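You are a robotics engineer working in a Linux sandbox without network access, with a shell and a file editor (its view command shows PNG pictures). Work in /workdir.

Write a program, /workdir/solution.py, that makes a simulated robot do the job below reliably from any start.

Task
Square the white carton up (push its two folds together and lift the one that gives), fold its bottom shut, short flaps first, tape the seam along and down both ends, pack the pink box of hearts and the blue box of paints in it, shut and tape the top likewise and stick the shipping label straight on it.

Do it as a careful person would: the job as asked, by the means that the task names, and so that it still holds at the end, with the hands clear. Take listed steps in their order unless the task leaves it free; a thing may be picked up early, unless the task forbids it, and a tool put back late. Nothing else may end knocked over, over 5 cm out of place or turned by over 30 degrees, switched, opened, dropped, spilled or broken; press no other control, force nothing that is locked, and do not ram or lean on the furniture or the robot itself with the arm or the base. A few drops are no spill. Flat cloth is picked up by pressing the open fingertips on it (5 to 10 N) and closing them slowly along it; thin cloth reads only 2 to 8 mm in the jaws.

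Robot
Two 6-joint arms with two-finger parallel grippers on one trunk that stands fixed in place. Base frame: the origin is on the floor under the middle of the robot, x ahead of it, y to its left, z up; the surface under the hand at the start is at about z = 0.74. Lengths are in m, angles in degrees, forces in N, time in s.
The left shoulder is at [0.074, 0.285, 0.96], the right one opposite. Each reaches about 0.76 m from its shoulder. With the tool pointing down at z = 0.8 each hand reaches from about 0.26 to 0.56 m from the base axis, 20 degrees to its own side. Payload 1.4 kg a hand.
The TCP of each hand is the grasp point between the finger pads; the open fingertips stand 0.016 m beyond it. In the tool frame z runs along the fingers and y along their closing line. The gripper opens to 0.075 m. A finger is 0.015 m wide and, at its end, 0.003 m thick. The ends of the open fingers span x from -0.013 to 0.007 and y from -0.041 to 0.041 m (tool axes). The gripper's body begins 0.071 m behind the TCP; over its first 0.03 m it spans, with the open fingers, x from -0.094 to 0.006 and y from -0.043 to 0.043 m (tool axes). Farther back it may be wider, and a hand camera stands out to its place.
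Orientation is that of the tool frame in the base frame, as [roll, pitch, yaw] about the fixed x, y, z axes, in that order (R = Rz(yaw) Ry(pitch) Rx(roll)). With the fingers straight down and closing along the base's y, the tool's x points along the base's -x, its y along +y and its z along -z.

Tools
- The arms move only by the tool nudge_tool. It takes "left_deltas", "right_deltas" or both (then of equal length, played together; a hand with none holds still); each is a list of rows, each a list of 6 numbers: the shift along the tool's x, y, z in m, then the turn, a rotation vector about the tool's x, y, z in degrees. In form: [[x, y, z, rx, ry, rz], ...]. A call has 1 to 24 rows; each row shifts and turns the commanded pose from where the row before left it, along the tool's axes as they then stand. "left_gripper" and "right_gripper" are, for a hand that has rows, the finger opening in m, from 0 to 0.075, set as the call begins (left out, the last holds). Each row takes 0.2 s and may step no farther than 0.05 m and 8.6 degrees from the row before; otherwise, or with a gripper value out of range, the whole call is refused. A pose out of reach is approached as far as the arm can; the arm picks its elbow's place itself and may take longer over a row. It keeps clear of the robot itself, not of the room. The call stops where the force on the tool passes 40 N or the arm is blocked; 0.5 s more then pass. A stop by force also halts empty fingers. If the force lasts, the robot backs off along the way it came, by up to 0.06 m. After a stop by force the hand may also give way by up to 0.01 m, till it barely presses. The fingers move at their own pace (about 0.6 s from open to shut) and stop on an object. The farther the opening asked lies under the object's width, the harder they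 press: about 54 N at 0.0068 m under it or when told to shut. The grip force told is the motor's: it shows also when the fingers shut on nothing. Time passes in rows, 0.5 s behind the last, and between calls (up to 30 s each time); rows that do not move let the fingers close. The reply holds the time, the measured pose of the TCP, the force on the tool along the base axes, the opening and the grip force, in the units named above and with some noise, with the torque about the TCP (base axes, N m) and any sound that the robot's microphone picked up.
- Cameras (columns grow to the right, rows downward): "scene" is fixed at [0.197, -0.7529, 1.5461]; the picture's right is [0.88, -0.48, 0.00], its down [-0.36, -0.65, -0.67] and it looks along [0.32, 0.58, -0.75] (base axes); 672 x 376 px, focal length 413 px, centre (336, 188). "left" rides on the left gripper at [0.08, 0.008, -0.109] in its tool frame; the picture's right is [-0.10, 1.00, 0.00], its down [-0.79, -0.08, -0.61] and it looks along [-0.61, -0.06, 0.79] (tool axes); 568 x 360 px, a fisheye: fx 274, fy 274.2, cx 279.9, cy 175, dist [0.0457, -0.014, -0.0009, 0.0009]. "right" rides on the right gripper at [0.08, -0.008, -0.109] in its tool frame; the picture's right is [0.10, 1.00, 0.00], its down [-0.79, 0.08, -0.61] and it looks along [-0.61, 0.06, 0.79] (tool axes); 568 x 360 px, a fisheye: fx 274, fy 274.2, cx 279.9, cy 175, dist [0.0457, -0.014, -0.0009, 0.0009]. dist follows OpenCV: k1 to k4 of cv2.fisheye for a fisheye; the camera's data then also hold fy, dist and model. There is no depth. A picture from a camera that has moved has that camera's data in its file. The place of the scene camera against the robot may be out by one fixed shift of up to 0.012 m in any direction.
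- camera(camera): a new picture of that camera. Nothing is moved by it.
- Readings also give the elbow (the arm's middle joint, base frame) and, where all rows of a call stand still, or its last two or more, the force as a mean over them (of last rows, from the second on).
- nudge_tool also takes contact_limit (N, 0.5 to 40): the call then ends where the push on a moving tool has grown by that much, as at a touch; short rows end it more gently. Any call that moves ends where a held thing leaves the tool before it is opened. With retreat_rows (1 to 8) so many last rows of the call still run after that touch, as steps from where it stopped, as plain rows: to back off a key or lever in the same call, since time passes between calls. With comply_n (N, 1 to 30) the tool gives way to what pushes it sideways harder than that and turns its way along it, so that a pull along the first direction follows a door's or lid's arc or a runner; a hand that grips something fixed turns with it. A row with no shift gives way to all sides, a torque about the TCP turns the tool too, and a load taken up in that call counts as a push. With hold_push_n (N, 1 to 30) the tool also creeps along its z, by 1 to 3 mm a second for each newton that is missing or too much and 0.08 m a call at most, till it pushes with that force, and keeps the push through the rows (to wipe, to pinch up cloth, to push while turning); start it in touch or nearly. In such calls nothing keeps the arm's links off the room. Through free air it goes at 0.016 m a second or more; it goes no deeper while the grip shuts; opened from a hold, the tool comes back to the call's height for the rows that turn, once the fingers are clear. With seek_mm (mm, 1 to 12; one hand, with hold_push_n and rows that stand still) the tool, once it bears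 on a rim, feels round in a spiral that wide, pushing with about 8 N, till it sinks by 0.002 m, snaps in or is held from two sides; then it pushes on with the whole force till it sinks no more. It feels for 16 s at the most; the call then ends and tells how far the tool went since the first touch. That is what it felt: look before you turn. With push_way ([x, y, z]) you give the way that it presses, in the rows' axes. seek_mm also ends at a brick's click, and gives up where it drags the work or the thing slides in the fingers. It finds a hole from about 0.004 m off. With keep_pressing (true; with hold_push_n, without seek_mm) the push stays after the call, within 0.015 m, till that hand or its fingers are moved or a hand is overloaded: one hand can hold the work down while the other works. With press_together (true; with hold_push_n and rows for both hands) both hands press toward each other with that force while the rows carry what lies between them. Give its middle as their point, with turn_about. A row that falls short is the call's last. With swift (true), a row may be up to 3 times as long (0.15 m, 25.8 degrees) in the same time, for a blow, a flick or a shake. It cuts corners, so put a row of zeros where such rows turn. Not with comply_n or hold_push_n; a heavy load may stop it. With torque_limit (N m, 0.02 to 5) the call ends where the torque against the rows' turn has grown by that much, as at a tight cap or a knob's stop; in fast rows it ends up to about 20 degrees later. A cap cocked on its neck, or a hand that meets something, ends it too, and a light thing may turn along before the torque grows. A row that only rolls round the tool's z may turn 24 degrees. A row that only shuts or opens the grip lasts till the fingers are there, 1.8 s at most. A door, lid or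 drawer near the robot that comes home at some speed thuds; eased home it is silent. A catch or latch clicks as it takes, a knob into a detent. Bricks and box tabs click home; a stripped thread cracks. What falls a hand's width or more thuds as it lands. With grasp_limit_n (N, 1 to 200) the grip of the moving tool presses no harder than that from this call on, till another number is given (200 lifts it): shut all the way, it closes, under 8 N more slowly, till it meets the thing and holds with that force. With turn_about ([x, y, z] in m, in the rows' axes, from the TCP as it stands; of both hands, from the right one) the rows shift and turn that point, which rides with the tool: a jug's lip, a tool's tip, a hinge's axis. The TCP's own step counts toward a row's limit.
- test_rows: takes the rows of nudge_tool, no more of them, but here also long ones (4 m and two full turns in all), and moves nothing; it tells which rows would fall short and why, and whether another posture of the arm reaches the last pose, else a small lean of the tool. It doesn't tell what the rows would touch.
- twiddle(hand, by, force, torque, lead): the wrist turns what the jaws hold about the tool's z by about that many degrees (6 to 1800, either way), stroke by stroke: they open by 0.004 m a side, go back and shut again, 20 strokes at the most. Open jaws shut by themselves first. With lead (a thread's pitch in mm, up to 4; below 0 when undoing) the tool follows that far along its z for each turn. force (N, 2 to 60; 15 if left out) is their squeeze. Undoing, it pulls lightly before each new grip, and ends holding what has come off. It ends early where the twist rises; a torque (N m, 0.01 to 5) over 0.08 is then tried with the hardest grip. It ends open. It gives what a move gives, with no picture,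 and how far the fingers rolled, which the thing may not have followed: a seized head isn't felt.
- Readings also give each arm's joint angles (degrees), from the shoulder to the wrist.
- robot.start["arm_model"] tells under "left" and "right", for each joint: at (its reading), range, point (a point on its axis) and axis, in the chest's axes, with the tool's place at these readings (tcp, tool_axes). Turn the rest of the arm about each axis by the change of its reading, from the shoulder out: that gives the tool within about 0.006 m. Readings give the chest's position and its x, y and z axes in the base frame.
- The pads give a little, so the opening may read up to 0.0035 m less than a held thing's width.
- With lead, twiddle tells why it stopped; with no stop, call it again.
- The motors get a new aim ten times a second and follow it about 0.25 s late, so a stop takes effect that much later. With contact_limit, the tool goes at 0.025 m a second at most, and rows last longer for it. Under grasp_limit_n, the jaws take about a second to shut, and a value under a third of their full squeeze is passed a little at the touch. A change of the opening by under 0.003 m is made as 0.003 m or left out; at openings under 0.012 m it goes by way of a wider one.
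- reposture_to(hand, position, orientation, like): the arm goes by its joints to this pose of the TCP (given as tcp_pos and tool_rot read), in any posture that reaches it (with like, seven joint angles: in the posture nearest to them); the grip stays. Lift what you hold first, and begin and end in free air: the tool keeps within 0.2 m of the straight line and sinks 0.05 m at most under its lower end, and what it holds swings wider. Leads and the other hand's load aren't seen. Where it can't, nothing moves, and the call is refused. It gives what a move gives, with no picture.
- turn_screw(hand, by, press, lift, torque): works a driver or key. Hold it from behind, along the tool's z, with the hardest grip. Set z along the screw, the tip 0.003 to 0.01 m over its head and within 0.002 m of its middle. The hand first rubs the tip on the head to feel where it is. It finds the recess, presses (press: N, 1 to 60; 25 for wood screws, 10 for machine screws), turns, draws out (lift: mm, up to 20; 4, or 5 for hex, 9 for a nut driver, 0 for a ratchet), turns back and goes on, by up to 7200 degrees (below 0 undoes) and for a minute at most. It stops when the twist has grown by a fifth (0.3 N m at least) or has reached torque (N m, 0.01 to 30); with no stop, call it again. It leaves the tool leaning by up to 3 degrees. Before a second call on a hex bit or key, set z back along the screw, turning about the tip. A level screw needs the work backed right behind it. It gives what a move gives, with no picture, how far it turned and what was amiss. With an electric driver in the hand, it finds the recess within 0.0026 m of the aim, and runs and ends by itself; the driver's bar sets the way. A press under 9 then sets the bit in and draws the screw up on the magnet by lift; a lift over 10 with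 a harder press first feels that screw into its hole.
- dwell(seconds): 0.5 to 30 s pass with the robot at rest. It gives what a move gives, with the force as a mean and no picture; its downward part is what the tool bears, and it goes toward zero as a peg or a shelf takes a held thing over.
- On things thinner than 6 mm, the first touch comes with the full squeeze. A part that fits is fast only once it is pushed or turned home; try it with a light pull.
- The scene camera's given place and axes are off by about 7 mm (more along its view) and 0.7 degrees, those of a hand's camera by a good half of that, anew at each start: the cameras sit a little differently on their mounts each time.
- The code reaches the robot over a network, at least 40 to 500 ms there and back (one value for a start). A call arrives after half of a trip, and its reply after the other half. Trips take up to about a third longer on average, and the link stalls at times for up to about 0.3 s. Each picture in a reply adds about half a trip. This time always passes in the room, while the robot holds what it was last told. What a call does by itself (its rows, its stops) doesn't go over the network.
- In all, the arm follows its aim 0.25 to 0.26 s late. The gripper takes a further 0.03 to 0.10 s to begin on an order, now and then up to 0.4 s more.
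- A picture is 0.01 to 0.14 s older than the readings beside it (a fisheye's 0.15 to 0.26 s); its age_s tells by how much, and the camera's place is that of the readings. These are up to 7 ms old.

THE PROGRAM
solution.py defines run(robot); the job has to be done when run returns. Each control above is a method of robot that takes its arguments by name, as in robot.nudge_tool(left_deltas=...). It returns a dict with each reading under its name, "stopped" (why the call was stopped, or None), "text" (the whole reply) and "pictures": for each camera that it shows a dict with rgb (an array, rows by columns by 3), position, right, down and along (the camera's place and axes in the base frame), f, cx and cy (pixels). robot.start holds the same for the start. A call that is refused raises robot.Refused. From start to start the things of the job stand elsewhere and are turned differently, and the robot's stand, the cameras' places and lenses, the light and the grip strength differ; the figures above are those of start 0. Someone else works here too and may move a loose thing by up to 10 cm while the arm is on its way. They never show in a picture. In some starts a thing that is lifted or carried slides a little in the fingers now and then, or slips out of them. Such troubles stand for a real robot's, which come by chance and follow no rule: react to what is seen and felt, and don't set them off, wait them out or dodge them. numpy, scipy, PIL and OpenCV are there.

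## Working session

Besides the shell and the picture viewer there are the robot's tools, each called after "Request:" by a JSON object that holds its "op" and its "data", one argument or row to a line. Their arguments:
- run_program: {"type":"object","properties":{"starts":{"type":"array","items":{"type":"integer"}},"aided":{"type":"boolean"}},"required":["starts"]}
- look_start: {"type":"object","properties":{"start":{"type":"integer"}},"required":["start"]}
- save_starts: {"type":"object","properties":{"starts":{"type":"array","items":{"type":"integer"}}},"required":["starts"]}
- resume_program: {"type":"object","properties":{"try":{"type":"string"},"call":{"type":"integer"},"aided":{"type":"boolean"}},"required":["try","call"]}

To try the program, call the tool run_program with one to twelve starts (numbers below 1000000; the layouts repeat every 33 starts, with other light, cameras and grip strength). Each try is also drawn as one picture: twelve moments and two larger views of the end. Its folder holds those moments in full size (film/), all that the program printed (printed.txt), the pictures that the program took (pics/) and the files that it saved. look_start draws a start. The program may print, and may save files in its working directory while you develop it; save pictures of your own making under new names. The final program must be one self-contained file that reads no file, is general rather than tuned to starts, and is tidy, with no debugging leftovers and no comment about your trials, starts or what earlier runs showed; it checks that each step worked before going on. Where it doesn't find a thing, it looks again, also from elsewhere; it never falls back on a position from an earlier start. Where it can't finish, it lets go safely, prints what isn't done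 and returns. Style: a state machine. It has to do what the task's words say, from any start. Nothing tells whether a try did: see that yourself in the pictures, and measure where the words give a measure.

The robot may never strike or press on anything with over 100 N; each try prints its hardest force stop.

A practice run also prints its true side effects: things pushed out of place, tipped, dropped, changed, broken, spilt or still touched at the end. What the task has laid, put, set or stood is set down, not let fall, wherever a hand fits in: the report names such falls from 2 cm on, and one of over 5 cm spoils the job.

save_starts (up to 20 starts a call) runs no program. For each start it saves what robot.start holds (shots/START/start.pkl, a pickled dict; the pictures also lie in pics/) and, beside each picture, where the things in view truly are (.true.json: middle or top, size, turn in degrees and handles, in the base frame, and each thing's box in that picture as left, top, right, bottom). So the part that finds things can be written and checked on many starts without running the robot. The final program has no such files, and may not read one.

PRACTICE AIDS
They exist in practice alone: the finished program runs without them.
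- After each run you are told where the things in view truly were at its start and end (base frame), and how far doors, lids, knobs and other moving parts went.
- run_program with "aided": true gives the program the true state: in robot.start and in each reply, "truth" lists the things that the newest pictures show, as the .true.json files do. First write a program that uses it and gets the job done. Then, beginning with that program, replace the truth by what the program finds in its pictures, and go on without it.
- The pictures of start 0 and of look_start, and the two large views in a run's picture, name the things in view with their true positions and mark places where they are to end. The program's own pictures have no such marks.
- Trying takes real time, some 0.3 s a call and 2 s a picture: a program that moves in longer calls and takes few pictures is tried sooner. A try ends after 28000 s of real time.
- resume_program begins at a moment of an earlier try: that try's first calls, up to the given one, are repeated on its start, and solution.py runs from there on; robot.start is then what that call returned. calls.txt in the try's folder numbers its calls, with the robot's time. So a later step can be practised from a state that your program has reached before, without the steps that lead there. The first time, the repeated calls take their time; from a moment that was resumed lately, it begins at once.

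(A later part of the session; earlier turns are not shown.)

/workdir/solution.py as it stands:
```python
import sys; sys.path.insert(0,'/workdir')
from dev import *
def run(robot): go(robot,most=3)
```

```bash
cd /workdir && sed -n '/def spheres(self, q=None/,/def motor_angles/p' src/b_arms.py; cat src/h_carrying.py src/k_label.py
```

```text
    def spheres(self, q=None, gap=None):
        return placed(arm_spheres(self.side, self.q if q is None else q, self.hand(gap)), *self.base)

    def as_read(self, q=None, gap=None):
        """The arm's spheres where the robot itself takes them to be, as it keeps the arms apart."""
        return arm_spheres(self.side, (self.q if q is None else q) - self.offset, self.hand(gap))

    def yielded(self, aim, lead=0.0):
        if aim.soft is None:
            return aim
        ahead = (self.point(aim.at) - aim.p) @ aim.soft + lead * np.sign(aim.force @ aim.soft)
        return aim.by(aim.soft * np.clip(ahead, -0.02, 0.02))

    def between(self, a, b, share, by_joints):
        if by_joints:
            p, R = self.pose(self.angles(a) * (1 - share) + self.angles(b) * share)
            p = p + R @ b.at
        else:
            p, R = (a.tcp + a.R @ b.at) * (1 - share) + b.p * share, a.R @ turn(turn_between(a.R, b.R), share)
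        return Aim(p, R, b.at, a.force * (1 - share) + b.force * share)

    def motor_angles(self, q, aim, allowance=0.0):


# ---------------------------------------------------------------- carrying the boxes and the gun

HOVER, CARRY = 0.04, 0.045


@dataclass
class Grip:
    """How a thing is taken, and the load that it is in its own frame, whose origin lies on the table."""
    opening: float
    width: float
    squeeze: float
    load: Load


def box_grip(name, size):
    middle = size[2] / 2 * Z
    return Grip(OPEN, size[1], 15, Load(name, 0.7, middle, beads(middle - 0.042 * X, middle + 0.042 * X, 0.024, 5)))


GRIPS = {name: box_grip(name, size) for name, (size, _) in BOXES.items()}
GRIPS['gun'] = Grip(0.06, 0.021, 200, Load('gun', 4.5, vec(0.075, 0.02, 0.029), np.vstack([
    beads((-0.09, 0, 0), (0.03, 0, 0), 0.017, 5), beads((0.15, -0.015, 0), GUN_ROLLER, 0.028, 2),
    [(*GUN_ROLL + 0.03 * heading(angle), 0.03) for angle in range(0, 360, 45)]]) + (0, 0, 0.029, 0)))


def outline(size):
    """Points round a footprint."""
    faces = box_faces((*-size[:2] / 2, 0), (*size[:2] / 2, TABLE - 0.1))[-1:]
    return np.vstack([faces[0], edge_points(faces, np.full(4, 7))[0]])


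class Carrier:
    """Picks things up and sets them down with one hand."""

    def __init__(self, scene, hand):
        self.scene, self.rig, self.arm = scene, scene.rig, scene.rig.arms[hand]
        self.taken = None
        self.homes = {}

    def go(self, way, **options):
        self.rig.move(**{self.arm.name: way}, **options)

    def grasp_cost(self, name, grasp):
        return self.scene.aim_cost(self.arm, [grasp], GRIPS[name].opening, (name, 'sheet', 'table'))

    def pick(self, name, planner):
        """Takes a thing by the grasp that a planner gives first, once it is seen to lie under the hand."""
        arm, grip = self.arm, GRIPS[name]
        for _ in range(4):
            place, plan = self.scene.places[name], planner()
            self.rig.travel(**{arm.name: plan[0].by(HOVER * Z)}, jaws={arm.name: grip.opening})
            if self.scene.still_at(name, place, 0.008, [arm]):
                break
        else:
            raise Setback(f'the {name} does not keep still')
        grasp = plan[0].by((self.scene.places[name] - place) * LEVEL)
        self.go(grasp.by(0.025 * Z))
        self.go(grasp, times=2)
        self.rig.grip(grip.squeeze, **{arm.name: 0})
        if abs(arm.gap - grip.width) > 0.007:
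            raise Setback(f'the {name} is not in the jaws')
        origin = (at_height(self.scene.places[name], TABLE) - arm.p) @ arm.R
        axes = grasp.R.T @ turn(Z, place[2])
        arm.load = replace(grip.load, centre=origin + axes @ grip.load.centre, spheres=placed(grip.load.spheres, origin, axes))
        self.taken = name, grasp, self.scene.places[name]
        self.homes.setdefault(name, self.scene.places[name])
        self.scene.forget(name)
        self.go(grasp.by(CARRY * Z), free=True)
        return plan

    def let_go(self, release, opening):
        self.go(release.by(0.012 * Z), times=2)
        self.go(release.by(-0.002 * Z), gain=0)
        self.arm.load = None
        self.go(release, gain=0)
        self.rig.grip(**{self.arm.name: opening})

    def put(self, name, release, spot):
        self.rig.travel(**{self.arm.name: release.by(CARRY * Z)})
        self.let_go(release, GRIPS[name].opening)
        self.go(release.by(0.06 * Z), free=True)
        self.scene.note(name, spot)
        self.scene.find(name, [self.arm])

    def put_down(self):
        """Sets what the hand holds down where it was taken."""
        if self.arm.load and self.arm.load.name in GRIPS:
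            self.put(*self.taken)


def box_grasp(name, place, flip, tilt, lean=0, offset=0.0, base=TABLE):
    """The jaws across a box, tilted along it and leant across it, off its middle toward the hand's camera."""
    top = at_height(place, base + BOXES[name][0][2] - 0.004) - offset * heading(place[2] + flip)
    return Aim(top, turn(Z, place[2] + flip) @ turn(X, lean) @ tool(0, tilt), ZERO)


class Boxes(Carrier):
    """Takes the boxes out of the way, and later into the carton."""

    def best_grasp(self, name, place, flip, tilt, offset=0.0):
        grasps = [(abs(lean) / 10, box_grasp(name, place, flip, tilt, lean, offset)) for lean in (0, -8, 8, -18, 18)]
        return min(((cost + self.grasp_cost(name, grasp), grasp) for cost, grasp in grasps), key=lambda pair: pair[0])

    def intrusion(self, name, place, keep_out):
        """How far a box at this place reaches into a block, beyond the table, or too near other things."""
        points = posed(outline(BOXES[name][0]), place)
        return max(-keep_out.distance(points).min(), self.scene.front + 0.015 - points[:, 0].min(),
                   points[:, 1].max() - self.scene.left_end + 0.005, 0.025 - self.scene.room(points, [name]).min())

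    def plan_shift(self, name, keep_out):
        """Grasps that take a box from its place to a handy one outside a block."""
        place = self.scene.places[name]

        def spot_cost(spot):
            reach = norm((spot - shoulder(1))[:2])
            return (60 * max(self.intrusion(name, spot, keep_out), 0) + 12 * max(reach - 0.42, 0.2 - reach, 0)
                    + spot[0] + spot[1] + abs(spot[2] + 60) / 300)

        spots = [vec(*spot) for spot in product(np.arange(self.scene.front + 0.04, 0.6, 0.02),
                                                np.arange(0.18, 0.44, 0.016), range(-90, 1, 18))]
        plans, spots = [], sorted(spots, key=spot_cost)[:30:3]
        for flip, tilt in product((0, 180), range(-20, 51, 10)):
            cost, grasp = self.best_grasp(name, place, flip, tilt)
            for spot, spot_flip in product(spots, (0, 180)) if np.isfinite(cost) else ():
                release_cost, release = self.best_grasp(name, spot, spot_flip, tilt)
                plans.append((cost + release_cost + abs(tilt) / 40 + 2 * spot_cost(spot), grasp, release, spot))
        return cheapest(plans, f'the {name} is out of reach')

    def shift(self, name, keep_out):
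        self.put(name, *self.pick(name, partial(self.plan_shift, name, keep_out))[1:])

    def plan_packing(self, name):
        """A grasp and a release in the carton. The lower box is held so that the camera passes outside the flap."""
        carton, lower = self.scene.carton, name == PACKING_ORDER[0]
        base = TABLE + 2 * CARD + (0 if lower else BOXES[PACKING_ORDER[0]][0][2])
        offset, plans = 0.022 if lower else 0.01, []
        for flip, tilt in product((0, 180), (-7, -2, 4) if lower else (-7, 0, 6)):
            cost, grasp = self.best_grasp(name, self.scene.places[name], flip, tilt, offset)
            release = box_grasp(name, carton.state[:3], 0, min(tilt, -5) if lower else tilt, 0, offset, base)
            plans.append((cost + abs(tilt - (-7 if lower else 2)) / 10, grasp, release))
        return cheapest(plans, f'the {name} cannot be taken upright')

    def pack(self, name):
        release = self.pick(name, partial(self.plan_packing, name))[1]
        heights = np.linspace(self.scene.carton.rim[2] + LONG_FLAP + 0.055, release.p[2] + 0.025, 5)
        way = [self.arm.eased(replace(release, p=at_height(release.p, z))) for z in heights]
        self.rig.travel(left=way[0])
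        self.go(way[0])
        self.go(way[1:], step=0.015)
        self.let_go(self.arm.eased(release), BOXES[name][0][1] + 0.016)
        self.go(way[::-1], step=0.02, free=True)


def gun_grasp(place, tilt, backward=False):
    return Aim(at_height(place, GUN_HEIGHT), tool(place[2] + 180 * backward, tilt), ZERO)


class Gun(Carrier):
    """Turns the gun so that it can be taken for taping, which is with the hand's camera over the roll."""

    def plan_move(self, spots, spot_cost):
        place, plans = self.scene.places['gun'], []
        for tilt, backward in product(range(0, 51, 8), (False, True)):
            grasp = gun_grasp(place, tilt, backward)
            cost = self.grasp_cost('gun', grasp) + abs(tilt - 8) / 40
            for spot in spots if np.isfinite(cost) else ():
                release = gun_grasp(spot, tilt, backward)
                plans.append((cost + self.grasp_cost('gun', release) + spot_cost(spot), grasp, release, spot))
        return cheapest(plans, 'the gun is out of reach')

    def parking_cost(self, spot):
        roll, nose = posed(np.array([GUN_ROLL, GUN_ROLLER]), spot)
        astray = max(self.scene.front + 0.07 - roll[0], -0.52 - roll[1], roll[1] + 0.43, nose[1] + 0.35,
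                     0.05 - self.scene.room(at_height(nose, TABLE), ['gun']), 0)
        margin = self.arm.margin(*(gun_grasp(spot, slant, True).by(up * Z) for slant in (-10, 14) for up in (0, 0.06)))
        return 100 * astray + max(16 - margin, 0) / 4 + abs(spot[2] - 65) / 100

    def turn_round(self):
        spots = sorted((vec(*spot) for spot in product(np.arange(0.28, 0.46, 0.02), np.arange(-0.6, -0.47, 0.02),
                                                       range(40, 90, 6))), key=self.parking_cost)[:24]
        self.put('gun', *self.pick('gun', partial(self.plan_move, spots, self.parking_cost))[1:])

    def lies_handy(self):
        return self.parking_cost(self.scene.places['gun']) < 3

    def plan_taking(self, slant):
        grasp = gun_grasp(self.scene.places['gun'], slant, True)
        return cheapest([(self.grasp_cost('gun', grasp), grasp)], 'the gun does not lie handy')

    def take(self, slant):
        self.pick('gun', partial(self.plan_taking, slant))

    def is_home(self):
        off = self.scene.places['gun'] - self.homes.get('gun', self.scene.places['gun'])
        return norm(off[:2]) < 0.02 and abs(wrap(off[2])) < 10

    def put_back(self):
        self.put('gun', *self.pick('gun', partial(self.plan_move, [self.homes['gun']], lambda spot: 0))[1:])


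# ---------------------------------------------------------------- the label

BITE = 0.017  # how far the fingertips reach over the label's free end
LABEL_ACROSS = -0.028


def label_pinch(place, z, bend, swing, roll):
    """Flat jaws on the label's near end, bent down toward its far end and swung round in their own plane."""
    tip = at_height(place, z) - (LABEL[0] / 2 - BITE + 0.01 * abs(sin(swing))) * heading(place[2])
    return Aim(tip, turn(Z, place[2]) @ turn(Y, bend) @ turn(Z, swing) @ tool(0, 90, roll))


class Labelling:
    """The left hand peels the label off and lays it on the carton; the right hand presses it down."""

    def __init__(self, scene):
        self.scene, self.rig = scene, scene.rig
        self.left, self.right = self.rig.left, self.rig.right
        self.hold = None

    def goal(self):
        carton = self.scene.carton
        return at_height(carton.at(0, LABEL_ACROSS), carton.state[2])

    def cost(self, aim, ignore):
        return self.scene.aim_cost(self.left, [aim, aim.back(0.04)], 0.03, [ignore])

    def plan(self):
        """The pinch on the feeder, and the bend, swing and roll of the jaws on the carton."""
        plans = []
        for swing, roll in product(range(-40, 41, 10), (90, -90)):
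            taking = [(self.cost(aim, 'label') + bend / 15, aim) for bend in range(15, 61, 5)
                      for aim in [label_pinch(self.scene.places['label'], TABLE + FEEDER[2], bend, swing, roll)]]
            laying = [(self.cost(label_pinch(self.goal(), self.scene.carton.rim[2], bend, swing, roll), 'carton')
                       + bend / 15, bend) for bend in range(25, 51, 5)]
            (cost, pinch), (more, bend) = min(taking, key=lambda pair: pair[0]), min(laying)
            plans.append((cost + more + abs(swing) / 30, pinch, (bend, swing, roll)))
        return cheapest(plans, 'the label is out of reach')

    def peel(self):
        rig = self.rig
        rig.travel(right=rest('right'))
        for _ in range(4):
            views = []
            for _ in range(2):
                views = self.scene.look_again(self.left, at_height(self.scene.places['label'], TABLE + FEEDER[2]), views)
            place = self.scene.find('label', [self.left], views)
            pinch, self.hold = self.plan()
            rig.travel(left=pinch.back(0.045), jaws={'left': 0.03})
            if self.scene.still_at('label', place, 0.012, [self.left]):
                break
        else:
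            raise Setback('the label does not keep still')
        rig.move(left=pinch.back(0.025), times=2)
        rig.move(left=pinch, times=2, step=0.01)
        rig.grip(left=0)
        self.left.load = Load('label', 0, TIP, beads(TIP, TIP + 0.07 * Z, 0.02, 3))
        way = heading(place[2])
        for up, back in ((0.01, 0.004), (0.025, 0.01), (0.05, 0.02), (0.09, 0.03)):
            rig.move(left=pinch.by(up * Z - back * way), gain=0, step=0.008)

    def dab(self, along, gap):
        carton = self.scene.carton
        aim = self.right.eased(Aim(carton.at(along, LABEL_ACROSS), tool(carton.state[2] + 180, 8)))
        self.rig.move(right=aim.by(0.015 * Z), jaws={'right': gap})
        self.rig.move(right=aim.pushing(-6 * Z), gain=0, step=0.008)
        return aim

    def lay(self):
        rig, carton = self.rig, self.scene.carton
        aim, u = label_pinch(self.goal(), carton.rim[2] + 0.006, *self.hold), carton.u
        rig.travel(aim.by(0.09 * Z + 0.012 * u), Aim(carton.at(0.09, LABEL_ACROSS, 0.05), tool(carton.state[2] + 180, 15)))
        rig.move(left=aim.by(0.06 * Z + 0.012 * u), times=2)
        for up, ahead in ((0.04, 0.01), (0.02, 0.004), (0, 0)):
            rig.move(left=aim.by(up * Z + ahead * u), step=0.006)
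        for along in (0.035, 0.01):
            press = self.dab(along, 0.036)
            if along > 0.02:
                rig.move(right=press.by(0.015 * Z), gain=0)
        self.left.load = None
        rig.move(left=aim.by(0.005 * Z), jaws={'left': 0.012}, gain=0, still=4)
        rig.move(left=aim.by(0.005 * Z).back(0.025), gain=0, step=0.006)
        rig.move(left=aim.by(0.02 * Z).back(0.07), gain=0)
        rig.move(right=press.by(0.015 * Z), gain=0)
        rig.travel(left=rest('left'))

    def smooth(self):
        for along in (-0.005, -0.022, -0.039, 0.022, 0.039):
            self.rig.move(right=self.dab(along, 0.036).by(0.015 * Z), gain=0)
        self.rig.move(right=self.right.aim.by(0.04 * Z), free=True)
```

```bash
cd /workdir && cat src/j_closing.py src/f_carton.py
```

```text
# ---------------------------------------------------------------- folding and taping

class Folding:
    """Folds the upper flaps in. The walls give more easily than the flaps, so a hand always steadies them."""

    def __init__(self, scene):
        self.scene, self.rig = scene, scene.rig
        self.left, self.right = self.rig.left, self.rig.right

    @staticmethod
    def pad(R, way, gap):
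        """The tip of the finger whose pad faces along a way."""
        return TIP - np.sign(way @ R[:, 1]) * gap / 2 * Y

    def push_flap(self, arm, hinge, way, R):
        """Folds a short flap with a finger's pad, while the other hand bears against the push."""
        at, other = self.pad(R, way, 0.06), self.rig.other(arm)
        hold = other.aim

        def both(angle):
            push = 4.5 * min(1, 0.3 + angle / 30) * (cos(angle) * way - sin(angle) * Z)
            return {arm.name: Aim(hinge + 0.05 * (sin(angle) * way + cos(angle) * Z), R, at, push),
                    other.name: hold.pushing(hold.force - 3 * np.clip(min(angle / 15, 1.2 * cos(angle)), 0, 1) * way)}

        self.rig.move(**{arm.name: Aim(hinge - 0.02 * way + 0.052 * Z, R, at)}, jaws={arm.name: 0.06})
        for angles in np.array_split(np.linspace(0, 112, 13), 3):
            self.rig.move(**in_step(*map(both, angles)), gain=0.3)
        end = arm.here(at)
        self.rig.move(**{arm.name: [end.by(0.02 * Z), replace(end, p=at_height(end.p, hinge[2] + 0.06))],
                         other.name: hold}, free=True)

    @staticmethod
    def end_hinges(carton):
        """The hinges of the short flaps, each with the way the hand is turned there."""
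        forward = tool(carton.state[2] + 90, 20)
        return [(carton.at(side * (HALF_LENGTH - CARD / 2), 0, -0.004), R)
                for side, R in ((-1, turn(carton.v, -22) @ forward), (1, forward @ turn(Y, -8)))]

    def hover(self, carton):
        (left_hinge, left_R), (right_hinge, right_R) = self.end_hinges(carton)
        self.rig.travel(Aim(left_hinge + 0.095 * Z - 0.02 * carton.u, left_R, self.pad(left_R, carton.u, 0.06)),
                        Aim(right_hinge + 0.095 * Z, right_R), jaws=dict.fromkeys(SIDES, 0.06))

    def short_flaps(self, carton):
        rig, u = self.rig, carton.u
        (left_hinge, left_R), (right_hinge, right_R) = self.end_hinges(carton)
        pinch = Aim(right_hinge + 0.035 * Z, right_R)
        self.hover(carton)
        rig.move(right=pinch, times=2)
        rig.grip(right=0)
        rig.move(right=pinch.pushing(-3 * Z), gain=0)
        self.push_flap(self.left, left_hinge, u, left_R)
        stop = Aim(left_hinge - 0.004 * u - 0.015 * Z, left_R)
        rig.move(left=[stop.by(0.065 * Z - 0.036 * u), stop.by(-0.021 * u)], jaws={'left': 0}, free=True)
        rig.move(left=stop)
        rig.move(right=pinch.by(0.01 * Z), gain=0, jaws={'right': 0.06}, still=4)
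        self.push_flap(self.right, right_hinge, -u, right_R)
        rig.move([stop.by(0.005 * Z - 0.026 * u), stop.by(0.075 * Z - 0.046 * u)], pinch.by(0.055 * Z + 0.04 * u),
                 free=True)

    @staticmethod
    def straddle(carton, name, roll, gap, inset=0.014, up=0.0, press=0.0):
        """Jaws round the end of a long flap, the inner finger on the short flap. Rolling them folds the long one."""
        side, tilt = SIDES[name], 68
        roll = max(roll, 15) if name == 'right' else roll
        level = tool(azimuth(side * carton.u) + 0.15 * roll * (name == 'left'), tilt)
        at = vec(0.007, -np.sign(side * carton.v @ level[:, 1]) * gap / 2, 0.016 - 0.035 / sin(tilt))
        return Aim(carton.at(-side * LENGTH / 2, side * (0.071 - inset), up - 0.002 + 0.008 * sin(roll)),
                   level @ turn(Z, roll), at, -press * Z, Z if press > 3 else None)

    def long_flaps(self, carton):
        """Folds both long flaps so far that they hold the short ones down when they have sprung back."""
        rig = self.rig

        def both(*arguments, **options):
            return [self.straddle(carton, name, *arguments, **options) for name in SIDES]

        above = both(0, 0.05, 0.025, 0.045)
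        rig.travel(*(aim.back(0.02).by(0.055 * Z) for aim in above), jaws=dict.fromkeys(SIDES, 0.05))
        rig.move(*(aim.back(0.02).by(0.045 * Z) for aim in above))
        rig.move(*above)
        rig.move(*both(0, 0.05, 0.025, press=3), gain=0.3)
        rig.move(*both(0, 0.05, 0.025, press=7), gain=0.5)
        rig.move(*both(0, 0.022, press=7), jaws=dict.fromkeys(SIDES, 0.022), gain=0.5)
        for roll, press in ((20, 7), (40, 7), (58, 5.5), (76, 4.5)):
            rig.move(*both(roll, 0.022, press=press), gain=0.4)
        for arm in rig.arms.values():
            arm.trim = np.zeros(6)
        rig.move(*both(45, 0.03, press=4), jaws=dict.fromkeys(SIDES, 0.03), gain=0.3)
        rig.move(*both(10, 0.058, 0.038, 0.005), jaws=dict.fromkeys(SIDES, 0.058), gain=0.3)
        rig.move(*(aim.back(0.025).by(0.08 * Z) for aim in both(10, 0.058, 0.042, 0.02)), free=True)

    @staticmethod
    def behind_flap(carton, name, angle, out=0.0):
        """Shut fingertips on the outside of a long flap that stands at an angle."""
        side = SIDES[name]
        way = side * carton.v
        outward = sin(angle) * Z - cos(angle) * way
        hinge = carton.at(-side * 0.03 * (max(angle, 40) - 30) / 60, -side * WIDTH / 2)
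        return Aim(hinge + 0.052 * (sin(angle) * way + cos(angle) * Z) + (0.005 + out) * outward,
                   tool(azimuth(side * carton.u), 52), force=-(out == 0) * min(angle / 12, 6) * outward)

    def press_long_flaps(self, carton):
        """Each hand pushes a long flap right down, against the push of the other, so that both stay nearly shut."""
        rig, start = self.rig, min(carton.flaps[2:].min(), 40)

        def both(angle, out=0.0):
            return {name: self.behind_flap(carton, name, angle, out) for name in SIDES}

        rig.travel(**{name: aim.by(0.035 * Z) for name, aim in both(start, 0.016).items()}, jaws=dict.fromkeys(SIDES, 0))
        rig.move(**both(start, 0.012))
        for angles in np.array_split(np.linspace(start, 92, 12), 4):
            rig.move(**in_step(*map(both, angles)), gain=0.3, step=0.015)
        if max(arm.point()[2] for arm in rig.arms.values()) > carton.rim[2] + 0.02:
            raise Setback('the long flaps do not go down')
        rig.move(**in_step(both(70, 0.006), both(45, 0.012), both(45, 0.05)), free=True)


ROLLER_RADIUS, TAPE_DOWN = 0.013, 0.054
ROLLER_AT_WALL = HALF_LENGTH + ROLLER_RADIUS
LEAST_TAPE = vec(0.034, 0.18, 0.034)
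LEFT_ASIDE = (0.34, 0.45, 0.98, 25, 40, 0)


class Taping:
    """Runs the gun's roller up the right wall, along the seam and down the left wall of the shut carton.

    The arms cross at the left wall. A choice says how: the slant of the grip, the gun's last pitch,
    and the place (along, across) and turn (bearing, tilt, roll) of the left fingertips that hold the carton down.
    """

    def __init__(self, scene, choice):
        self.rig, self.carton = scene.rig, scene.carton
        self.left, self.right = self.rig.left, self.rig.right
        self.slant, self.pitch = choice[:2]
        self.hold = Aim(self.carton.at(*choice[2:4], 0.003), tool(self.carton.state[2] + choice[4], *choice[5:]))
        self.grip = gun_grasp(ZERO, self.slant, True).R

    @classmethod
    def planned(cls, scene):
        choice, _ = refine(lambda trial: -cls(scene, trial).leeway(), vec(0, 82, 0.02, -0.03, 30, 26, -60),
                           vec(-12, 76, -0.02, -0.045, -10, 10, -90), vec(18, 85, 0.05, 0.01, 80, 31, 0), scene.rig.random)
        return cls(scene, choice)

    def leeway(self):
        """How well the joints keep in their range and the arms clear of all else; 1 is enough."""
        left, right, wall = self.left, self.right, ROLLER_AT_WALL
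        alone = [self.roller(*pose) for pose in ((wall + 0.02, -0.06, -15), (0.06, 0.015, -12), (-0.06, 0.015, 40),
                                                 (-0.14, -0.05, 26))]
        crossed = [self.roller(-0.1, 0.012, self.pitch, (-1, -6)), self.roller(-wall - 0.004, -0.016, self.pitch),
                   self.roller(0.008 - wall, -TAPE_DOWN, self.pitch, (5, -1.5))]
        rights, lefts = ([arm.angles(aim) for aim in aims] for arm, aims in ((right, crossed), (left, [self.hold])))
        rights += [right.motor_angles(q, aim) + right.offset for q, aim in zip(rights, crossed)]
        lefts += [left.motor_angles(lefts[0], self.hold.pushing(-13 * Z)) + left.offset]
        taper = right.as_read(np.array(rights), 0.022)
        gun = np.array([placed(GRIPS['gun'].load.spheres, aim.tcp - aim.R @ self.grip[2] * (GUN_HEIGHT - TABLE),
                               aim.R @ self.grip.T) for aim in crossed])
        terms = vec(right.margin(*alone, *crossed) / 4, left.margin(self.hold) / 4,
                    (sphere_gap(left.as_read(np.array(lefts), 0)[:, None], taper).min() + 0.004) / 0.012,
                    sphere_gap(left.spheres(lefts[0], 0), gun).min() / 0.012,
                    (self.rig.room(taper, ['carton', 'gun']).min() + 0.022) / 0.012,
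                    (self.rig.room(gun, ['carton', 'gun']).min() + 0.005) / 0.008)
        self.terms = terms
        return -np.log(np.exp(-2 * terms).sum()) / 2

    def roller(self, along, up, pitch, push=(0, 0), soft=None):
        """The roller's middle by the carton's rim. The gun points down, pitched toward the right."""
        u = self.carton.u
        gun = frame(-self.carton.v, sin(pitch) * u - cos(pitch) * Z)
        return Aim(self.carton.at(along, 0, up), gun @ self.grip, GUN_ROLLER @ self.grip, push[0] * u + push[1] * Z, soft)

    def roll(self, *arguments, gain=0.5, **options):
        """Moves the roller slowly; tells where it has got to, along the seam and above the rim."""
        self.rig.move(right=self.roller(*arguments, **options), gain=gain, step=0.008, angle=4)
        return np.array([self.carton.u, Z]) @ (self.right.point(self.right.aim.at) - self.carton.rim)

    def hold_flaps(self):
        """The left fingertips straddle both long flaps and press them shut."""
        rig, carton = self.rig, self.carton

        def hold(up, press=0.0):
            return Aim(carton.at(-0.024, 0, up), tool(carton.state[2], 45), force=-press * Z)

        rig.travel(hold(0.09), self.roller(0.2, 0.03, -15), jaws={'left': OPEN})
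        rig.move(left=hold(0.066), times=2)
        rig.move(left=hold(0.03, 3), gain=0.2)
        for up, press, gap in ((0.02, 6, 0.06), (0.008, 9, 0.044)):
            rig.move(left=hold(up, press), jaws={'left': gap}, gain=0)
        rig.move(left=hold(0.005).pushing(-14 * Z, Z), gain=0, times=2)
        if self.left.point()[2] > carton.rim[2] + 0.02:
            raise Setback('the long flaps do not go down')

    def up_right_wall(self):
        """The roller is already rising as it meets the wall, since rolling back would cut the tape."""
        u, wall = self.carton.u, ROLLER_AT_WALL
        for out, below in ((0.025, 0.014), (0.02, 0.012), (0.012, 0.006)):
            self.roll(wall + out, -TAPE_DOWN - below, -15)
        self.roll(wall, -TAPE_DOWN + 0.004, -15, (-5, 0), gain=0.2)
        for up in (-0.032, -0.014):
            along, _ = self.roll(wall, up, -15, (-5, 0), u, gain=0.3)
        self.roll(along, -0.008, -15, (-1.5, 0), gain=0.3)
        if not any(self.roll(along, 0.018, -15, (0, 1), gain=0.7)[1] > 0.014 for _ in range(4)):
            raise Setback('the roller does not get over the rim')
        self.roll(along - 0.02, 0.018, -15, (-1, 0))
        self.roll(along - 0.025, 0.015, -15, (0, -10), gain=0.3)
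        self.roll(0.06, 0.015, -12, (-1.5, -10), Z)

    def along_seam(self):
        here = self.left.here()
        self.rig.move(left=[here.by(0.02 * Z), here.by(0.04 * Z - 0.15 * self.carton.u)], free=True)
        self.rig.travel(left=pose_aim(LEFT_ASIDE), jaws={'left': 0})
        for along, pitch in ((0.03, -5), (-0.005, 5), (-0.035, 20), (-0.06, 40), (-0.078, 60), (-0.086, self.pitch)):
            self.roll(along, 0.015, pitch, (-1.5, -10 if pitch < 50 else -7), Z)

    def down_left_wall(self):
        rig, hold, pitch, wall, u = self.rig, self.hold, self.pitch, ROLLER_AT_WALL, self.carton.u
        rig.travel(left=hold.by(0.03 * Z))
        rig.move(left=hold.by(0.012 * Z))
        rig.move(left=hold.pushing(-5 * Z), gain=0)
        rig.move(left=self.left.here().pushing(-2 * u - 13 * Z), gain=0)
        top = (self.right.point(self.right.aim.at) - self.carton.rim)[2]
        for goal in np.arange(-0.094, -0.14, -0.006):
            along, up = self.roll(goal, top, pitch, (-1, -5), gain=0)
            if up < top - 0.005:
                break
        if not any(self.roll(min(along, -wall), -0.016, pitch, (0, -0.5), gain=0.4)[1] < -0.009 for _ in range(4)):
            raise Setback('the roller does not get over the rim')
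        for goal, push in ((-0.022, 3), (-0.028, 5), (-0.04, 5), (-0.05, 5), (-TAPE_DOWN, 5)):
            along, up = self.roll(-wall, goal, pitch, (push, -1.5), u, gain=0.3)
            if up > goal + 0.02:
                raise Setback('the roller does not get down the wall')
        self.roll(along, up, pitch, (0, -1), gain=0)
        rig.move(left=hold.by(0.03 * Z), free=True)
        rig.travel(left=pose_aim(LEFT_ASIDE))
        return along

    def cut(self, along):
        """Pitches the blade against the tape, then takes the gun away."""
        self.rig.heard = ''
        self.rig.move(right=[self.roller(along - 0.004, -TAPE_DOWN, pitch) for pitch in (60, 45, 30)], free=True)
        for out, up in ((0.02, -0.05), (0.02, 0.06), (0.05, 0.11)):
            if up < 0.1 or 'snap' not in self.rig.heard:
                self.rig.move(right=self.roller(along - out, up, 26), free=True)
        if 'snap' not in self.rig.heard:
            raise Setback('the tape is not cut')

    def lay(self):
        self.hold_flaps()
        self.up_right_wall()
        self.along_seam()
        self.cut(self.down_left_wall())


# ---------------------------------------------------------------- the opened carton

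HALF_LENGTH, HALF_WIDTH = LENGTH / 2 + CARD, WIDTH / 2 + CARD
RIM_HEIGHT = {'lying': TABLE + 2 * HALF_WIDTH, 'bottom up': TABLE + LONG_FLAP + HEIGHT + 0.002,
              'upright': TABLE + HEIGHT + 0.003}
# How the four upper flaps stand at each stage of the closing.
ALL_UP, SHORT_IN, HALF_IN, ALL_IN, SHUT = vec((0, 0, 0, 0), (60, 60, 0, 0), (85, 85, 24, 24), (88, 88, 46, 46), (90,) * 4)


@dataclass
class Carton:
    """The carton as a tube: lying on its front wall, standing on its top flaps, or upright.

    Its state is x, y, the bearing of u (along the seam, to the robot's right), the angle from u to the end walls,
    and how far the upper flaps are folded in: right, left (the short ones), back and front (the long ones).
    """
    stance: str
    state: np.ndarray

    @property
    def u(self):
        return heading(self.state[2])

    @property
    def v(self):
        return heading(self.state[2] + 90)

    @property
    def rim(self):
        return at_height(self.state, RIM_HEIGHT[self.stance])

    @property
    def flaps(self):
        return self.state[4:]

    def at(self, along, across=0.0, up=0.0):
        return self.rim + along * self.u + across * self.v + up * Z

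    def folded(self, flaps):
        return replace(self, state=np.r_[self.state[:4], flaps])

    def variants(self):
        """The ways it may be after a step that was broken off."""
        if self.stance == 'lying':
            return [replace(self, state=np.r_[self.state[:3], corner, ALL_UP]) for corner in (4, 25, 50, 70, 88, 110)]
        return [self.folded(flaps) for flaps in (ALL_UP, SHORT_IN * vec(0, 1, 0, 0), SHORT_IN, HALF_IN, ALL_IN, SHUT)]

    def strip(self, start, end):
        """Rows of points across the carton, along a line between two places given from the middle of its rim."""
        return self.rim + np.linspace(start, end, 50)[:, None] + np.linspace(-0.056, 0.056, 15)[:, None] * self.v

    def shape(self, state):
        long, short = HALF_LENGTH * X, HALF_WIDTH * heading(state[3])
        walls = [(long, short, SHORT_FLAP, CARD), (-long, -short, SHORT_FLAP, CARD),
                 (short, -long, LONG_FLAP, 0), (-short, long, LONG_FLAP, 0)]
        faces, depth = [], HEIGHT + 0.003
        for (middle, half, flap, drop), fold in zip(walls, state[4:]):
            inward, hinge = unit(np.cross(Z, half)), half - 0.006 * unit(half) * (0.6 + drop / CARD)
            faces += [quad(middle - drop * Z, half, (drop - depth) * Z),
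                      quad(middle - drop * Z, hinge, flap * (cos(fold) * Z + sin(fold) * inward))]
            if self.stance != 'upright':
                faces.append(quad(middle - depth * Z, hinge, (drop - flap + 0.001) * Z))
        if self.stance == 'upright':
            faces.append(quad(-short - depth * Z, long, 2 * short))
        if self.stance == 'lying':
            return posed((faces + short + depth / 2 * Z) @ turn(X, -90) + TABLE * Z, state)
        return posed(faces + RIM_HEIGHT[self.stance] * Z, state)

    def block(self):
        corners = self.shape(self.state).reshape(-1, 3) @ turn(Z, self.state[2])
        low, high = corners.min(0), corners.max(0)
        return Block(turn(Z, self.state[2]) @ (low + high) / 2, high - low, self.state[2])


def unbroken_tape(views, strip, outward):
    """The share of a strip before the first gap in its tape, which is browner than the card on either side."""
    taped = np.zeros(len(strip), bool)
    for view in views:
        if unit(view.position - strip.mean((0, 1))) @ outward > 0.3:
            red, _, blue = np.moveaxis(view.sample(np.float32(view.rgb), view.project(strip)) + 6, -1, 0)
            brown = np.where(view.shows(strip), np.log(red / blue), np.nan)
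            taped |= brown[:, 6:9].min(1) > np.fmin.reduce(brown[:, [0, 1, -2, -1]], 1) + 0.22
    return np.argmax(np.r_[np.convolve(taped, np.ones(7), 'valid') == 0, np.zeros(6), 1]) / len(strip)


def tape_lengths(carton, views):
    """The length of tape down the right wall, along the seam and down the left wall."""
    end, down = HALF_LENGTH * carton.u, -0.08 * Z
    lines = [(end, end + down, carton.u), (0.96 * end, -0.96 * end, Z), (-end, down - end, -carton.u)]
    return vec(*(norm(b - a) * unbroken_tape(views, carton.strip(a, b), outward) for a, b, outward in lines))
```

```bash
cd /workdir && cat src/g_scene.py; cat dev.py; cat lg lt sm
```

```text
# ---------------------------------------------------------------- what is where

# Poses (x, y, z, bearing, tilt, roll) of the left and right hand from which the table is first looked over.
SURVEY = [((0.36, 0.23, 0.90, -80, 5, -90), (0.31, -0.19, 0.90, -60, 30, -65)),
          ((0.44, -0.05, 0.95, -5, 35, 45), (0.36, -0.46, 0.90, -35, 10, -45)),
          ((0.42, 0.24, 0.91, 35, 40, 90), (0.45, -0.10, 1.00, 70, 35, 35)),
          ((0.50, 0.25, 0.98, -20, 20, 40), (0.47, -0.43, 0.93, 35, 30, 100)),
          ((0.34, 0.37, 0.88, -55, 5, -65), (0.48, -0.20, 0.94, -10, 15, 45)),
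          ((0.49, 0.19, 0.94, -50, 40, -60), (0.47, -0.44, 0.94, -65, 30, 25)),
          ((0.28, 0.11, 0.92, -60, 30, -70), (0.48, -0.16, 0.90, 20, 35, 95)),
          ((0.44, 0.20, 0.99, 35, 30, -30), (0.45, -0.51, 0.92, -60, 20, 20)),
          ((0.47, 0.23, 0.91, 35, 5, -35), (0.44, -0.59, 0.95, -30, 25, 55))]
WELL_SEEN, PLAINLY_SEEN = 0.6, 0.7


def pose_aim(pose):
    return Aim(vec(*pose[:3]), tool(*pose[3:]))


def rest(name):
    """Where a hand waits, out of the way of the other."""
    return pose_aim((0.36, 0.34 * SIDES[name], 0.95, 0, 15, 0))


class Scene:
    """Where the things were last seen, and the ways to look for them."""

    def __init__(self, rig):
        self.rig = rig
        self.places = {}
        self.carton = self.carton_to_be = None
        self.packed = []
        self.front = self.left_end = None
        self.surveyed = False

    def note(self, name, place):
        self.places[name] = place
        self.rig.obstacles[name] = block_at(place, *ROOM[name])

    def note_carton(self, carton):
        self.carton = carton
        self.rig.obstacles['carton'] = carton.block()

    def flatten(self):
        """Takes the carton for a flat sheet again."""
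        self.carton = None
        self.forget('carton')
        self.find('sheet', self.rig.arms.values())

    def forget(self, name):
        self.rig.obstacles.pop(name, None)

    def take_stock(self):
        """Looks for what a setback may have left elsewhere: the carton, and things that have left a hand unseen."""
        arms = list(self.rig.arms.values())
        if self.carton is None:
            self.find('sheet', arms)
        else:
            views, middle = [self.rig.look('scene')], self.carton.rim - 0.04 * Z
            for arm in arms:
                views = self.look_again(arm, middle, views)
            cartons = [each for carton in (self.carton, self.carton_to_be) if carton for each in carton.variants()]
            self.measure(cartons, (0.02, 0.02, 8, 10, *[0.1 if self.carton.stance == 'lying' else 10] * 4), arms, views)
        for name in set(GRIPS) - set(self.rig.obstacles) - set(self.packed):
            if name == 'gun' or not self.in_carton(name, self.rig.left):
                self.find(name, [self.rig.right if name == 'gun' else self.rig.left])

    def room(self, points, ignore=()):
        """How far points are from the robot's body and from the things on the table."""
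        blocks = [block for name, block in self.rig.obstacles.items() if name not in ('table', *ignore)]
        return np.min([block.distance(points) for block in blocks + ROBOT_BODY], 0)

    def aim_cost(self, arm, aims, gap, ignore):
        """How badly aims suit an arm, by its joints' range and by the things that it comes near."""
        margin = arm.margin(*aims, aims[0].by(0.06 * Z))
        if margin < 3:
            return np.inf
        room = self.rig.room(arm.spheres(np.array([arm.angles(aim) for aim in aims]), gap), ignore).min()
        return max(12 - margin, 0) / 10 + 200 * max(0.008 - room, 0)

    def survey(self):
        rig, views = self.rig, []
        rig.obstacles['unknown'] = Block(vec(0.6, 0, TABLE), vec(0.9, 2, 0.18))
        for poses in SURVEY:
            rig.travel(*map(pose_aim, poses))
            views += [rig.look('left'), rig.look('right')]
        views.append(rig.look('scene'))
        marks = calibrate(rig, views)
        self.front, self.left_end = find_table(views)
        for name in FINDERS:
            self.find(name, rig.arms.values(), views=views)
        self.forget('unknown')
        rig.obstacles['leaflet'] = find_leaflet(marks, [rig.obstacles[name] for name in FINDERS])
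        self.surveyed = True

    def pictures(self, point):
        return [self.rig.look(camera) for camera in ['scene'] + [name for name, arm in self.rig.arms.items()
                                                                 if arm.faces(point)]]

    def look_again(self, arm, point, views, way=None):
        self.rig.travel(**{arm.name: self.rig.vantage(arm, point, views, way)}, jaws={arm.name: OPEN})
        return views + [self.rig.look(arm.name)]

    def find(self, name, free=(), views=None, doubt=0.0015):
        """Finds a loose thing, first near where it was. Free hands go to look from elsewhere if need be."""
        last, free = self.places.get(name), list(free)
        views = views or self.pictures(at_height(last, TABLE))

        def allowed(points, reach):
            inside = anywhere(points) if last is None else near(last, reach)(points)
            return inside & ~near(self.places['gun'], 0.14)(points) if name in BOXES else inside

        for attempt in range(5):
            found = FINDERS[name](views, partial(allowed, reach=0.13 + 0.1 * attempt))
            if found.support > WELL_SEEN and found.doubt[:2].max() < doubt:
                self.note(name, found.state)
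                return found.state
            if not free:
                break
            centre = found.state if last is None or attempt % 2 else last
            views = self.look_again(free[attempt % len(free)], at_height(centre, TABLE), views)
        raise Setback(f'the {name} was not found')

    def still_at(self, name, place, tolerance, free):
        """Whether a thing lies where it was, seen without taking a hand away."""
        aims = [arm.aim for arm in free]
        shift = self.find(name, free, doubt=max(tolerance / 5, 0.0015)) - place
        stayed = all(arm.aim is aim for arm, aim in zip(free, aims))
        return stayed and norm(shift[:2]) < tolerance and abs(wrap(shift[2], 180)) < 500 * tolerance

    def measure(self, cartons, spread, free, views=None):
        """Fits the carton to new pictures, starting from the ways it may be, then from guesses round those."""
        middle, spread = cartons[0].rim - 0.04 * Z, vec(*spread)
        views, guesses = views or self.pictures(middle), cartons

        def fitted(carton, shift=0.0):
            found = fit(carton.shape, carton.state + shift, spread, views, 'card')
            return found.support, found.doubt[:2].max(), replace(carton, state=found.state)

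        for attempt in range(4):
            fits = sorted(map(fitted, guesses), key=lambda each: -each[0])
            for k, noise in enumerate(self.rig.random.normal(size=(6 + 8 * attempt, len(spread)))):
                if max(each[0] for each in fits) < PLAINLY_SEEN:
                    fits.append(fitted(fits[k % min(3, len(guesses))][2] if len(cartons) > 1 else cartons[0],
                                       (1.5 + attempt) * noise * spread))
            support, doubt, carton = max(fits, key=lambda each: each[0])
            if support > WELL_SEEN and doubt < 0.0012:
                self.note_carton(carton)
                self.carton_to_be = None
                return carton
            views, guesses = self.look_again(free[attempt % len(free)], middle, views), [carton] + cartons
        raise Setback('the carton is not as expected')

    def in_carton(self, name, arm):
        """Whether a box's colour shows inside the open carton; it is then noted as packed."""
        carton, views = self.carton, []
        if carton is None or carton.stance != 'upright':
            return False
        points = np.array([carton.at(along, across, -0.05) for along in np.arange(-0.095, 0.1, 0.003)
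                           for across in np.arange(-0.066, 0.07, 0.003)])
        for attempt in range(3):
            view = self.look_again(arm, carton.rim, views, -Z)[-1] if attempt or not arm.faces(carton.rim) \
                else self.rig.look(arm.name)
            rays = points - view.position
            seen = view.shows(points) & (meets(carton.shape(carton.state), view.position, unit(rays)) > norm(rays))
            coloured = view.sample(likeness(view, BOXES[name][1]), view.project(points[seen])) > 0.5
            print(name, 'seen', seen.mean().round(2), 'coloured', coloured.sum())
            if coloured.sum() > 40:
                self.packed.append(name)
                return True
            views.append(view)
        return False

    def views_of_ends(self):
        """Pictures that show the carton's top and both its end walls."""
        views = []
        for arm in self.rig.arms.values():
            outward = -arm.side * self.carton.u
            points = self.carton.strip(HALF_LENGTH * outward, HALF_LENGTH * outward - 0.07 * Z)
            for _ in range(3):
                views = self.look_again(arm, points.mean((0, 1)), views, unit(-outward - 0.7 * Z))
                if views[-1].shows(points).mean() > 0.97:
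                    break
        return views + [self.rig.look('scene')]
"dev harness: logs, pickles the job at each state, resumes"
import prog,pickle,sys,os,copy,traceback
from prog import *
np.set_printoptions(precision=3,suppress=True,linewidth=200)
S=dict(n=0,truth={},job=None,fresh={},t=0)
def log(*a):
    with open('log.txt','a') as f: print(*a,file=f)
def brief(T):
    o=[]
    for n,t in T.items():
        if 'now' in t and n.startswith('white'):
            w=n.split()
            if len(w)>4 and abs(t['now'])<1.5: continue
            if len(w)==4 and w[2]!='back': continue
            o.append(w[2][0].upper()+(w[3][0] if len(w)>4 else 'W')+'=%.0f'%t['now'])
    s=' '.join(sorted(o,key=lambda a:(a[1],a[0])))
    if 'white carton' in T: t=T['white carton'];s+=" |%d %d %d"%tuple(round(x*1e3) for x in t['centre'])+f" y{t['yaw']:.0f} t{t['tilt']}"
    if 'label' in S.get('state','') and 'shipping label' in T: t=T['shipping label'];s=s[s.find('|'):]+" L%d %d %d"%tuple(round(x*1e3) for x in t['centre'])+f" y{t['yaw']:.0f} t{t['tilt']} z{t['foot_top_z']}"
    return s
def push(a):
    "force at the aim point, from the joints' deflection"
    rd=inverse(a.side,*a.reading)[0];tau=STIFFNESS*(inverse(a.side,*a.command)[0]-rd-a.friction*a.sense)-a.work_torque(a.q,None)
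    Jp=jacobian(a.side,a.q,a.point(a.aim.at))[:3];w=1/np.array([0.4,1.0,1.2,0.15,0.1,0.1])
    return np.linalg.lstsq(Jp.T*w[:,None],tau*w,rcond=None)[0]
def where():
    fr=[f for f in traceback.extract_stack() if f.filename.endswith(('prog.py','solution.py')) and f.name not in('call','send','move','travel','grip','look','work','enter','run','after_stop','<lambda>','<listcomp>')]
    return '/'.join(f.name for f in fr[-2:])+':%d'%fr[-1].lineno if fr else ''
class Robot:
    def __init__(s,r): s.r=r;s.start=r.start;s.Refused=r.Refused;s.see(r.start)
    def see(s,reply):
        if 'truth' in reply:
            S['fresh']={t['name']:t for t in reply['truth']};S['truth'].update(S['fresh'])
    def __getattr__(s,name):
        def f(**k):
            try: reply=getattr(s.r,name)(**k)
            except s.r.Refused as e: log('REFUSED',e);raise
            S['n']+=1;s.see(reply);S['t']=reply.get('time_s',S['t']);S['hands']=[h for h in SIDES if h+'_deltas' in k]
            if name=='camera': log(f"#{S['n']} pic {k['camera']} {where()}")
            return reply
        return f
_call=Rig.call;_send=Rig.send
def call(rig,control,**k):
    reply=_call(rig,control,**k);S['reply']=reply
    S.setdefault('odd',[]).extend(l[:150] for l in reply['text'].split('\n') if not l.startswith(('left_','right_','time_s','chest','left joints','right joints','stops so')))
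    return reply
def send(rig,poses,jaws,**k):
    r=_send(rig,poses,jaws,**k);o=[]
    for h in poses:
        a=rig.arms[h];A=a.aim;c=poses[h][-1];d=norm(c[0]-a.reading[0])
        lag=f" L{d*1e3:.0f}/{np.abs(inverse(a.side,*c)[0]-inverse(a.side,*a.reading)[0]).max():.0f}" if d>0.04 else ''
        o.append(f"{h[0]} e{((a.point(A.at)-A.p)*1000).round().astype(int).tolist()} {norm(turn_between(A.R,a.R)):.0f}d F{push(a).round().astype(int).tolist()} R{norm(np.array(S['reply'][h+'_contact_force'])):.0f} g{a.gap*1e3:.0f}{lag}".replace(', ',' '))
    odd=S.pop('odd',[])
    A=list(rig.arms.values());cm=[arm_spheres(a.side,inverse(a.side,*(poses[a.name][-1] if a.name in poses else a.command))[0],hand_spheres(a.gap)) for a in A];ms=[arm_spheres(a.side,inverse(a.side,*a.reading)[0],hand_spheres(a.gap)) for a in A]
    G=[sphere_gap(a,b)*1e3 for a,b in((ms[0],ms[1]),(ms[0],cm[1]),(cm[0],ms[1]),(cm[0],cm[1]))]
    if min(G)<35: o.append('G%.0f/%.0f/%.0f/%.0f'%tuple(G))
    log(f"#{S['n']} {S['t']:.0f}s {where()}",' '.join(o),brief(S['fresh']),*(['>>',odd] if odd else []))
    for k,cams in S.get('snap',{}).items():
        if k in where() and 'look' not in where() and not any(f.name=='travel' for f in traceback.extract_stack()):
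            for cam in cams: rig.look(cam)
    return r
Rig.call=call;Rig.send=send
_look=Rig.look
def look(rig,camera):
    v=_look(rig,camera);v.n=S['n'];v.truth=dict(S['fresh'])
    c=copy.copy(v);c.rgb=cv2.imencode('.png',v.rgb)[1];c.free=cv2.imencode('.png',v.free)[1]
    with open('views.pkl','ab') as f: pickle.dump(c,f)
    return v
Rig.look=look
def views(run):
    out=[]
    with open(f'/workdir/runs/{run}/views.pkl','rb') as f:
        while True:
            try: v=pickle.load(f)
            except EOFError: return out
            v.rgb=cv2.imdecode(v.rgb,-1);v.free=cv2.imdecode(v.free,-1);out.append(v)
def save(job,state):
    r=job.rig.robot;job.rig.robot=None
    pickle.dump((job,state,S['truth']),open(f"job_{S['n']}.pkl",'wb'));job.rig.robot=r
def load(run,n=None):
    import glob
    if n is None: n=max(int(f.split('_')[-1][:-4]) for f in glob.glob(f'/workdir/runs/{run}/job_*.pkl'))
    return pickle.load(open(f'/workdir/runs/{run}/job_{n}.pkl','rb'))
class Halt(BaseException): pass
def halt(): raise Halt
def go(robot,resume=None,stop=None,state=None,then=None,cls=None,most=9,snap={}):
    S['snap']=snap
    cls=cls or Job;r=Robot(robot)
    if resume:
        job,st,T=load(*resume);job.__class__=cls;job.rig.robot=r;S['n']=resume[1];S['truth']={**T,**S['truth']};state=state or st
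    else: job=cls(r)
    pass
    S['job']=job;_enter=cls.enter
    def enter(self,st):
        S['state']=st;save(self,st);msg=f"== #{S['n']} {S['t']:.0f}s {st}";log(msg)
        if st==stop: raise Halt
        try: return _enter(self,st)
        except TROUBLES as e: log('!! SETBACK',type(e).__name__,e,[(f.name,f.lineno) for f in traceback.extract_tb(e.__traceback__)[2:]]);S['bad']=S.get('bad',0)+1;(S['bad']>most) and (save(self,None),halt());raise
    cls.enter=enter
    try: job.work(state or 'survey');save(job,None)
    except Halt: pass
    except Exception: log(traceback.format_exc());print(traceback.format_exc()[-120:]);save(job,None);return
    if then: then(job);save(job,None)
_fit=prog.fit
def fit(shape,guess,spread,views,colour,*a,**k):
    f=_fit(shape,guess,spread,views,colour,*a,**k)
    if S['job']: log(f"   fit {colour} {''.join(v.camera[0] for v in views)[:6]} s{f.support:.2f}",(f.state*np.r_[1e3,1e3,np.ones(len(f.state)-2)]).round(0).astype(int).tolist(),'+-',(f.doubt*np.r_[1e3,1e3,np.ones(len(f.state)-2)]).round(1).tolist()[:4])
    return f
prog.fit=fit

_planned=Taping.planned.__func__
def planned(cls,scene):
    t=_planned(cls,scene);log(f"   leeway {t.leeway():.2f} slant {t.slant:.0f} pitch {t.pitch:.0f} hold",(t.hold.p-scene.carton.rim).round(3),t.hold.R[:,2].round(2));return t
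Taping.planned=classmethod(planned)
#!/bin/bash
# log of the last run (or run $3), from call $1 to call $2
d=${3:-$(ls runs | tail -1)}; awk -v a=${1:-0} -v b=${2:-99999} '/^Traceback/{exit} {if($1 ~ /^#/) n=substr($1,2)+0; if($1=="==") n=substr($2,2)+0; if(n>=a && n<=b && $2!="pic") print}' runs/$d/log.txt | sed 's/^\(#[0-9]*\) [0-9]*s [a-z_<>]*\//\1 /; s/, /,/g' | cut -c1-${W:-175}
#!/bin/bash
# log without the bottom flaps
W=230 ./lg "$@" | sed 's/ BW=9[0-9]//; s/ [BFLR]b=\(90\|89\)//g; s/ t90//; s/ [BFLR]t=90//g; s/roll:[0-9]* //; s/go:[0-9]* //' | grep -v "^ *fit \(red\|blue\)"
#!/bin/bash
# summary of runs with this number
for d in runs/$1_*; do echo "## $d"; grep -E "^==|SETBACK|Traceback|Error" $d/log.txt | sed 's/^== #\([0-9]*\) [0-9]*s /\1:/' | awk '/SETBACK|Error/{printf "\n%s\n", substr($0,1,260); next} !/close_carton|clear_work/{printf "%s ", $0} END{print ""}'; done
```

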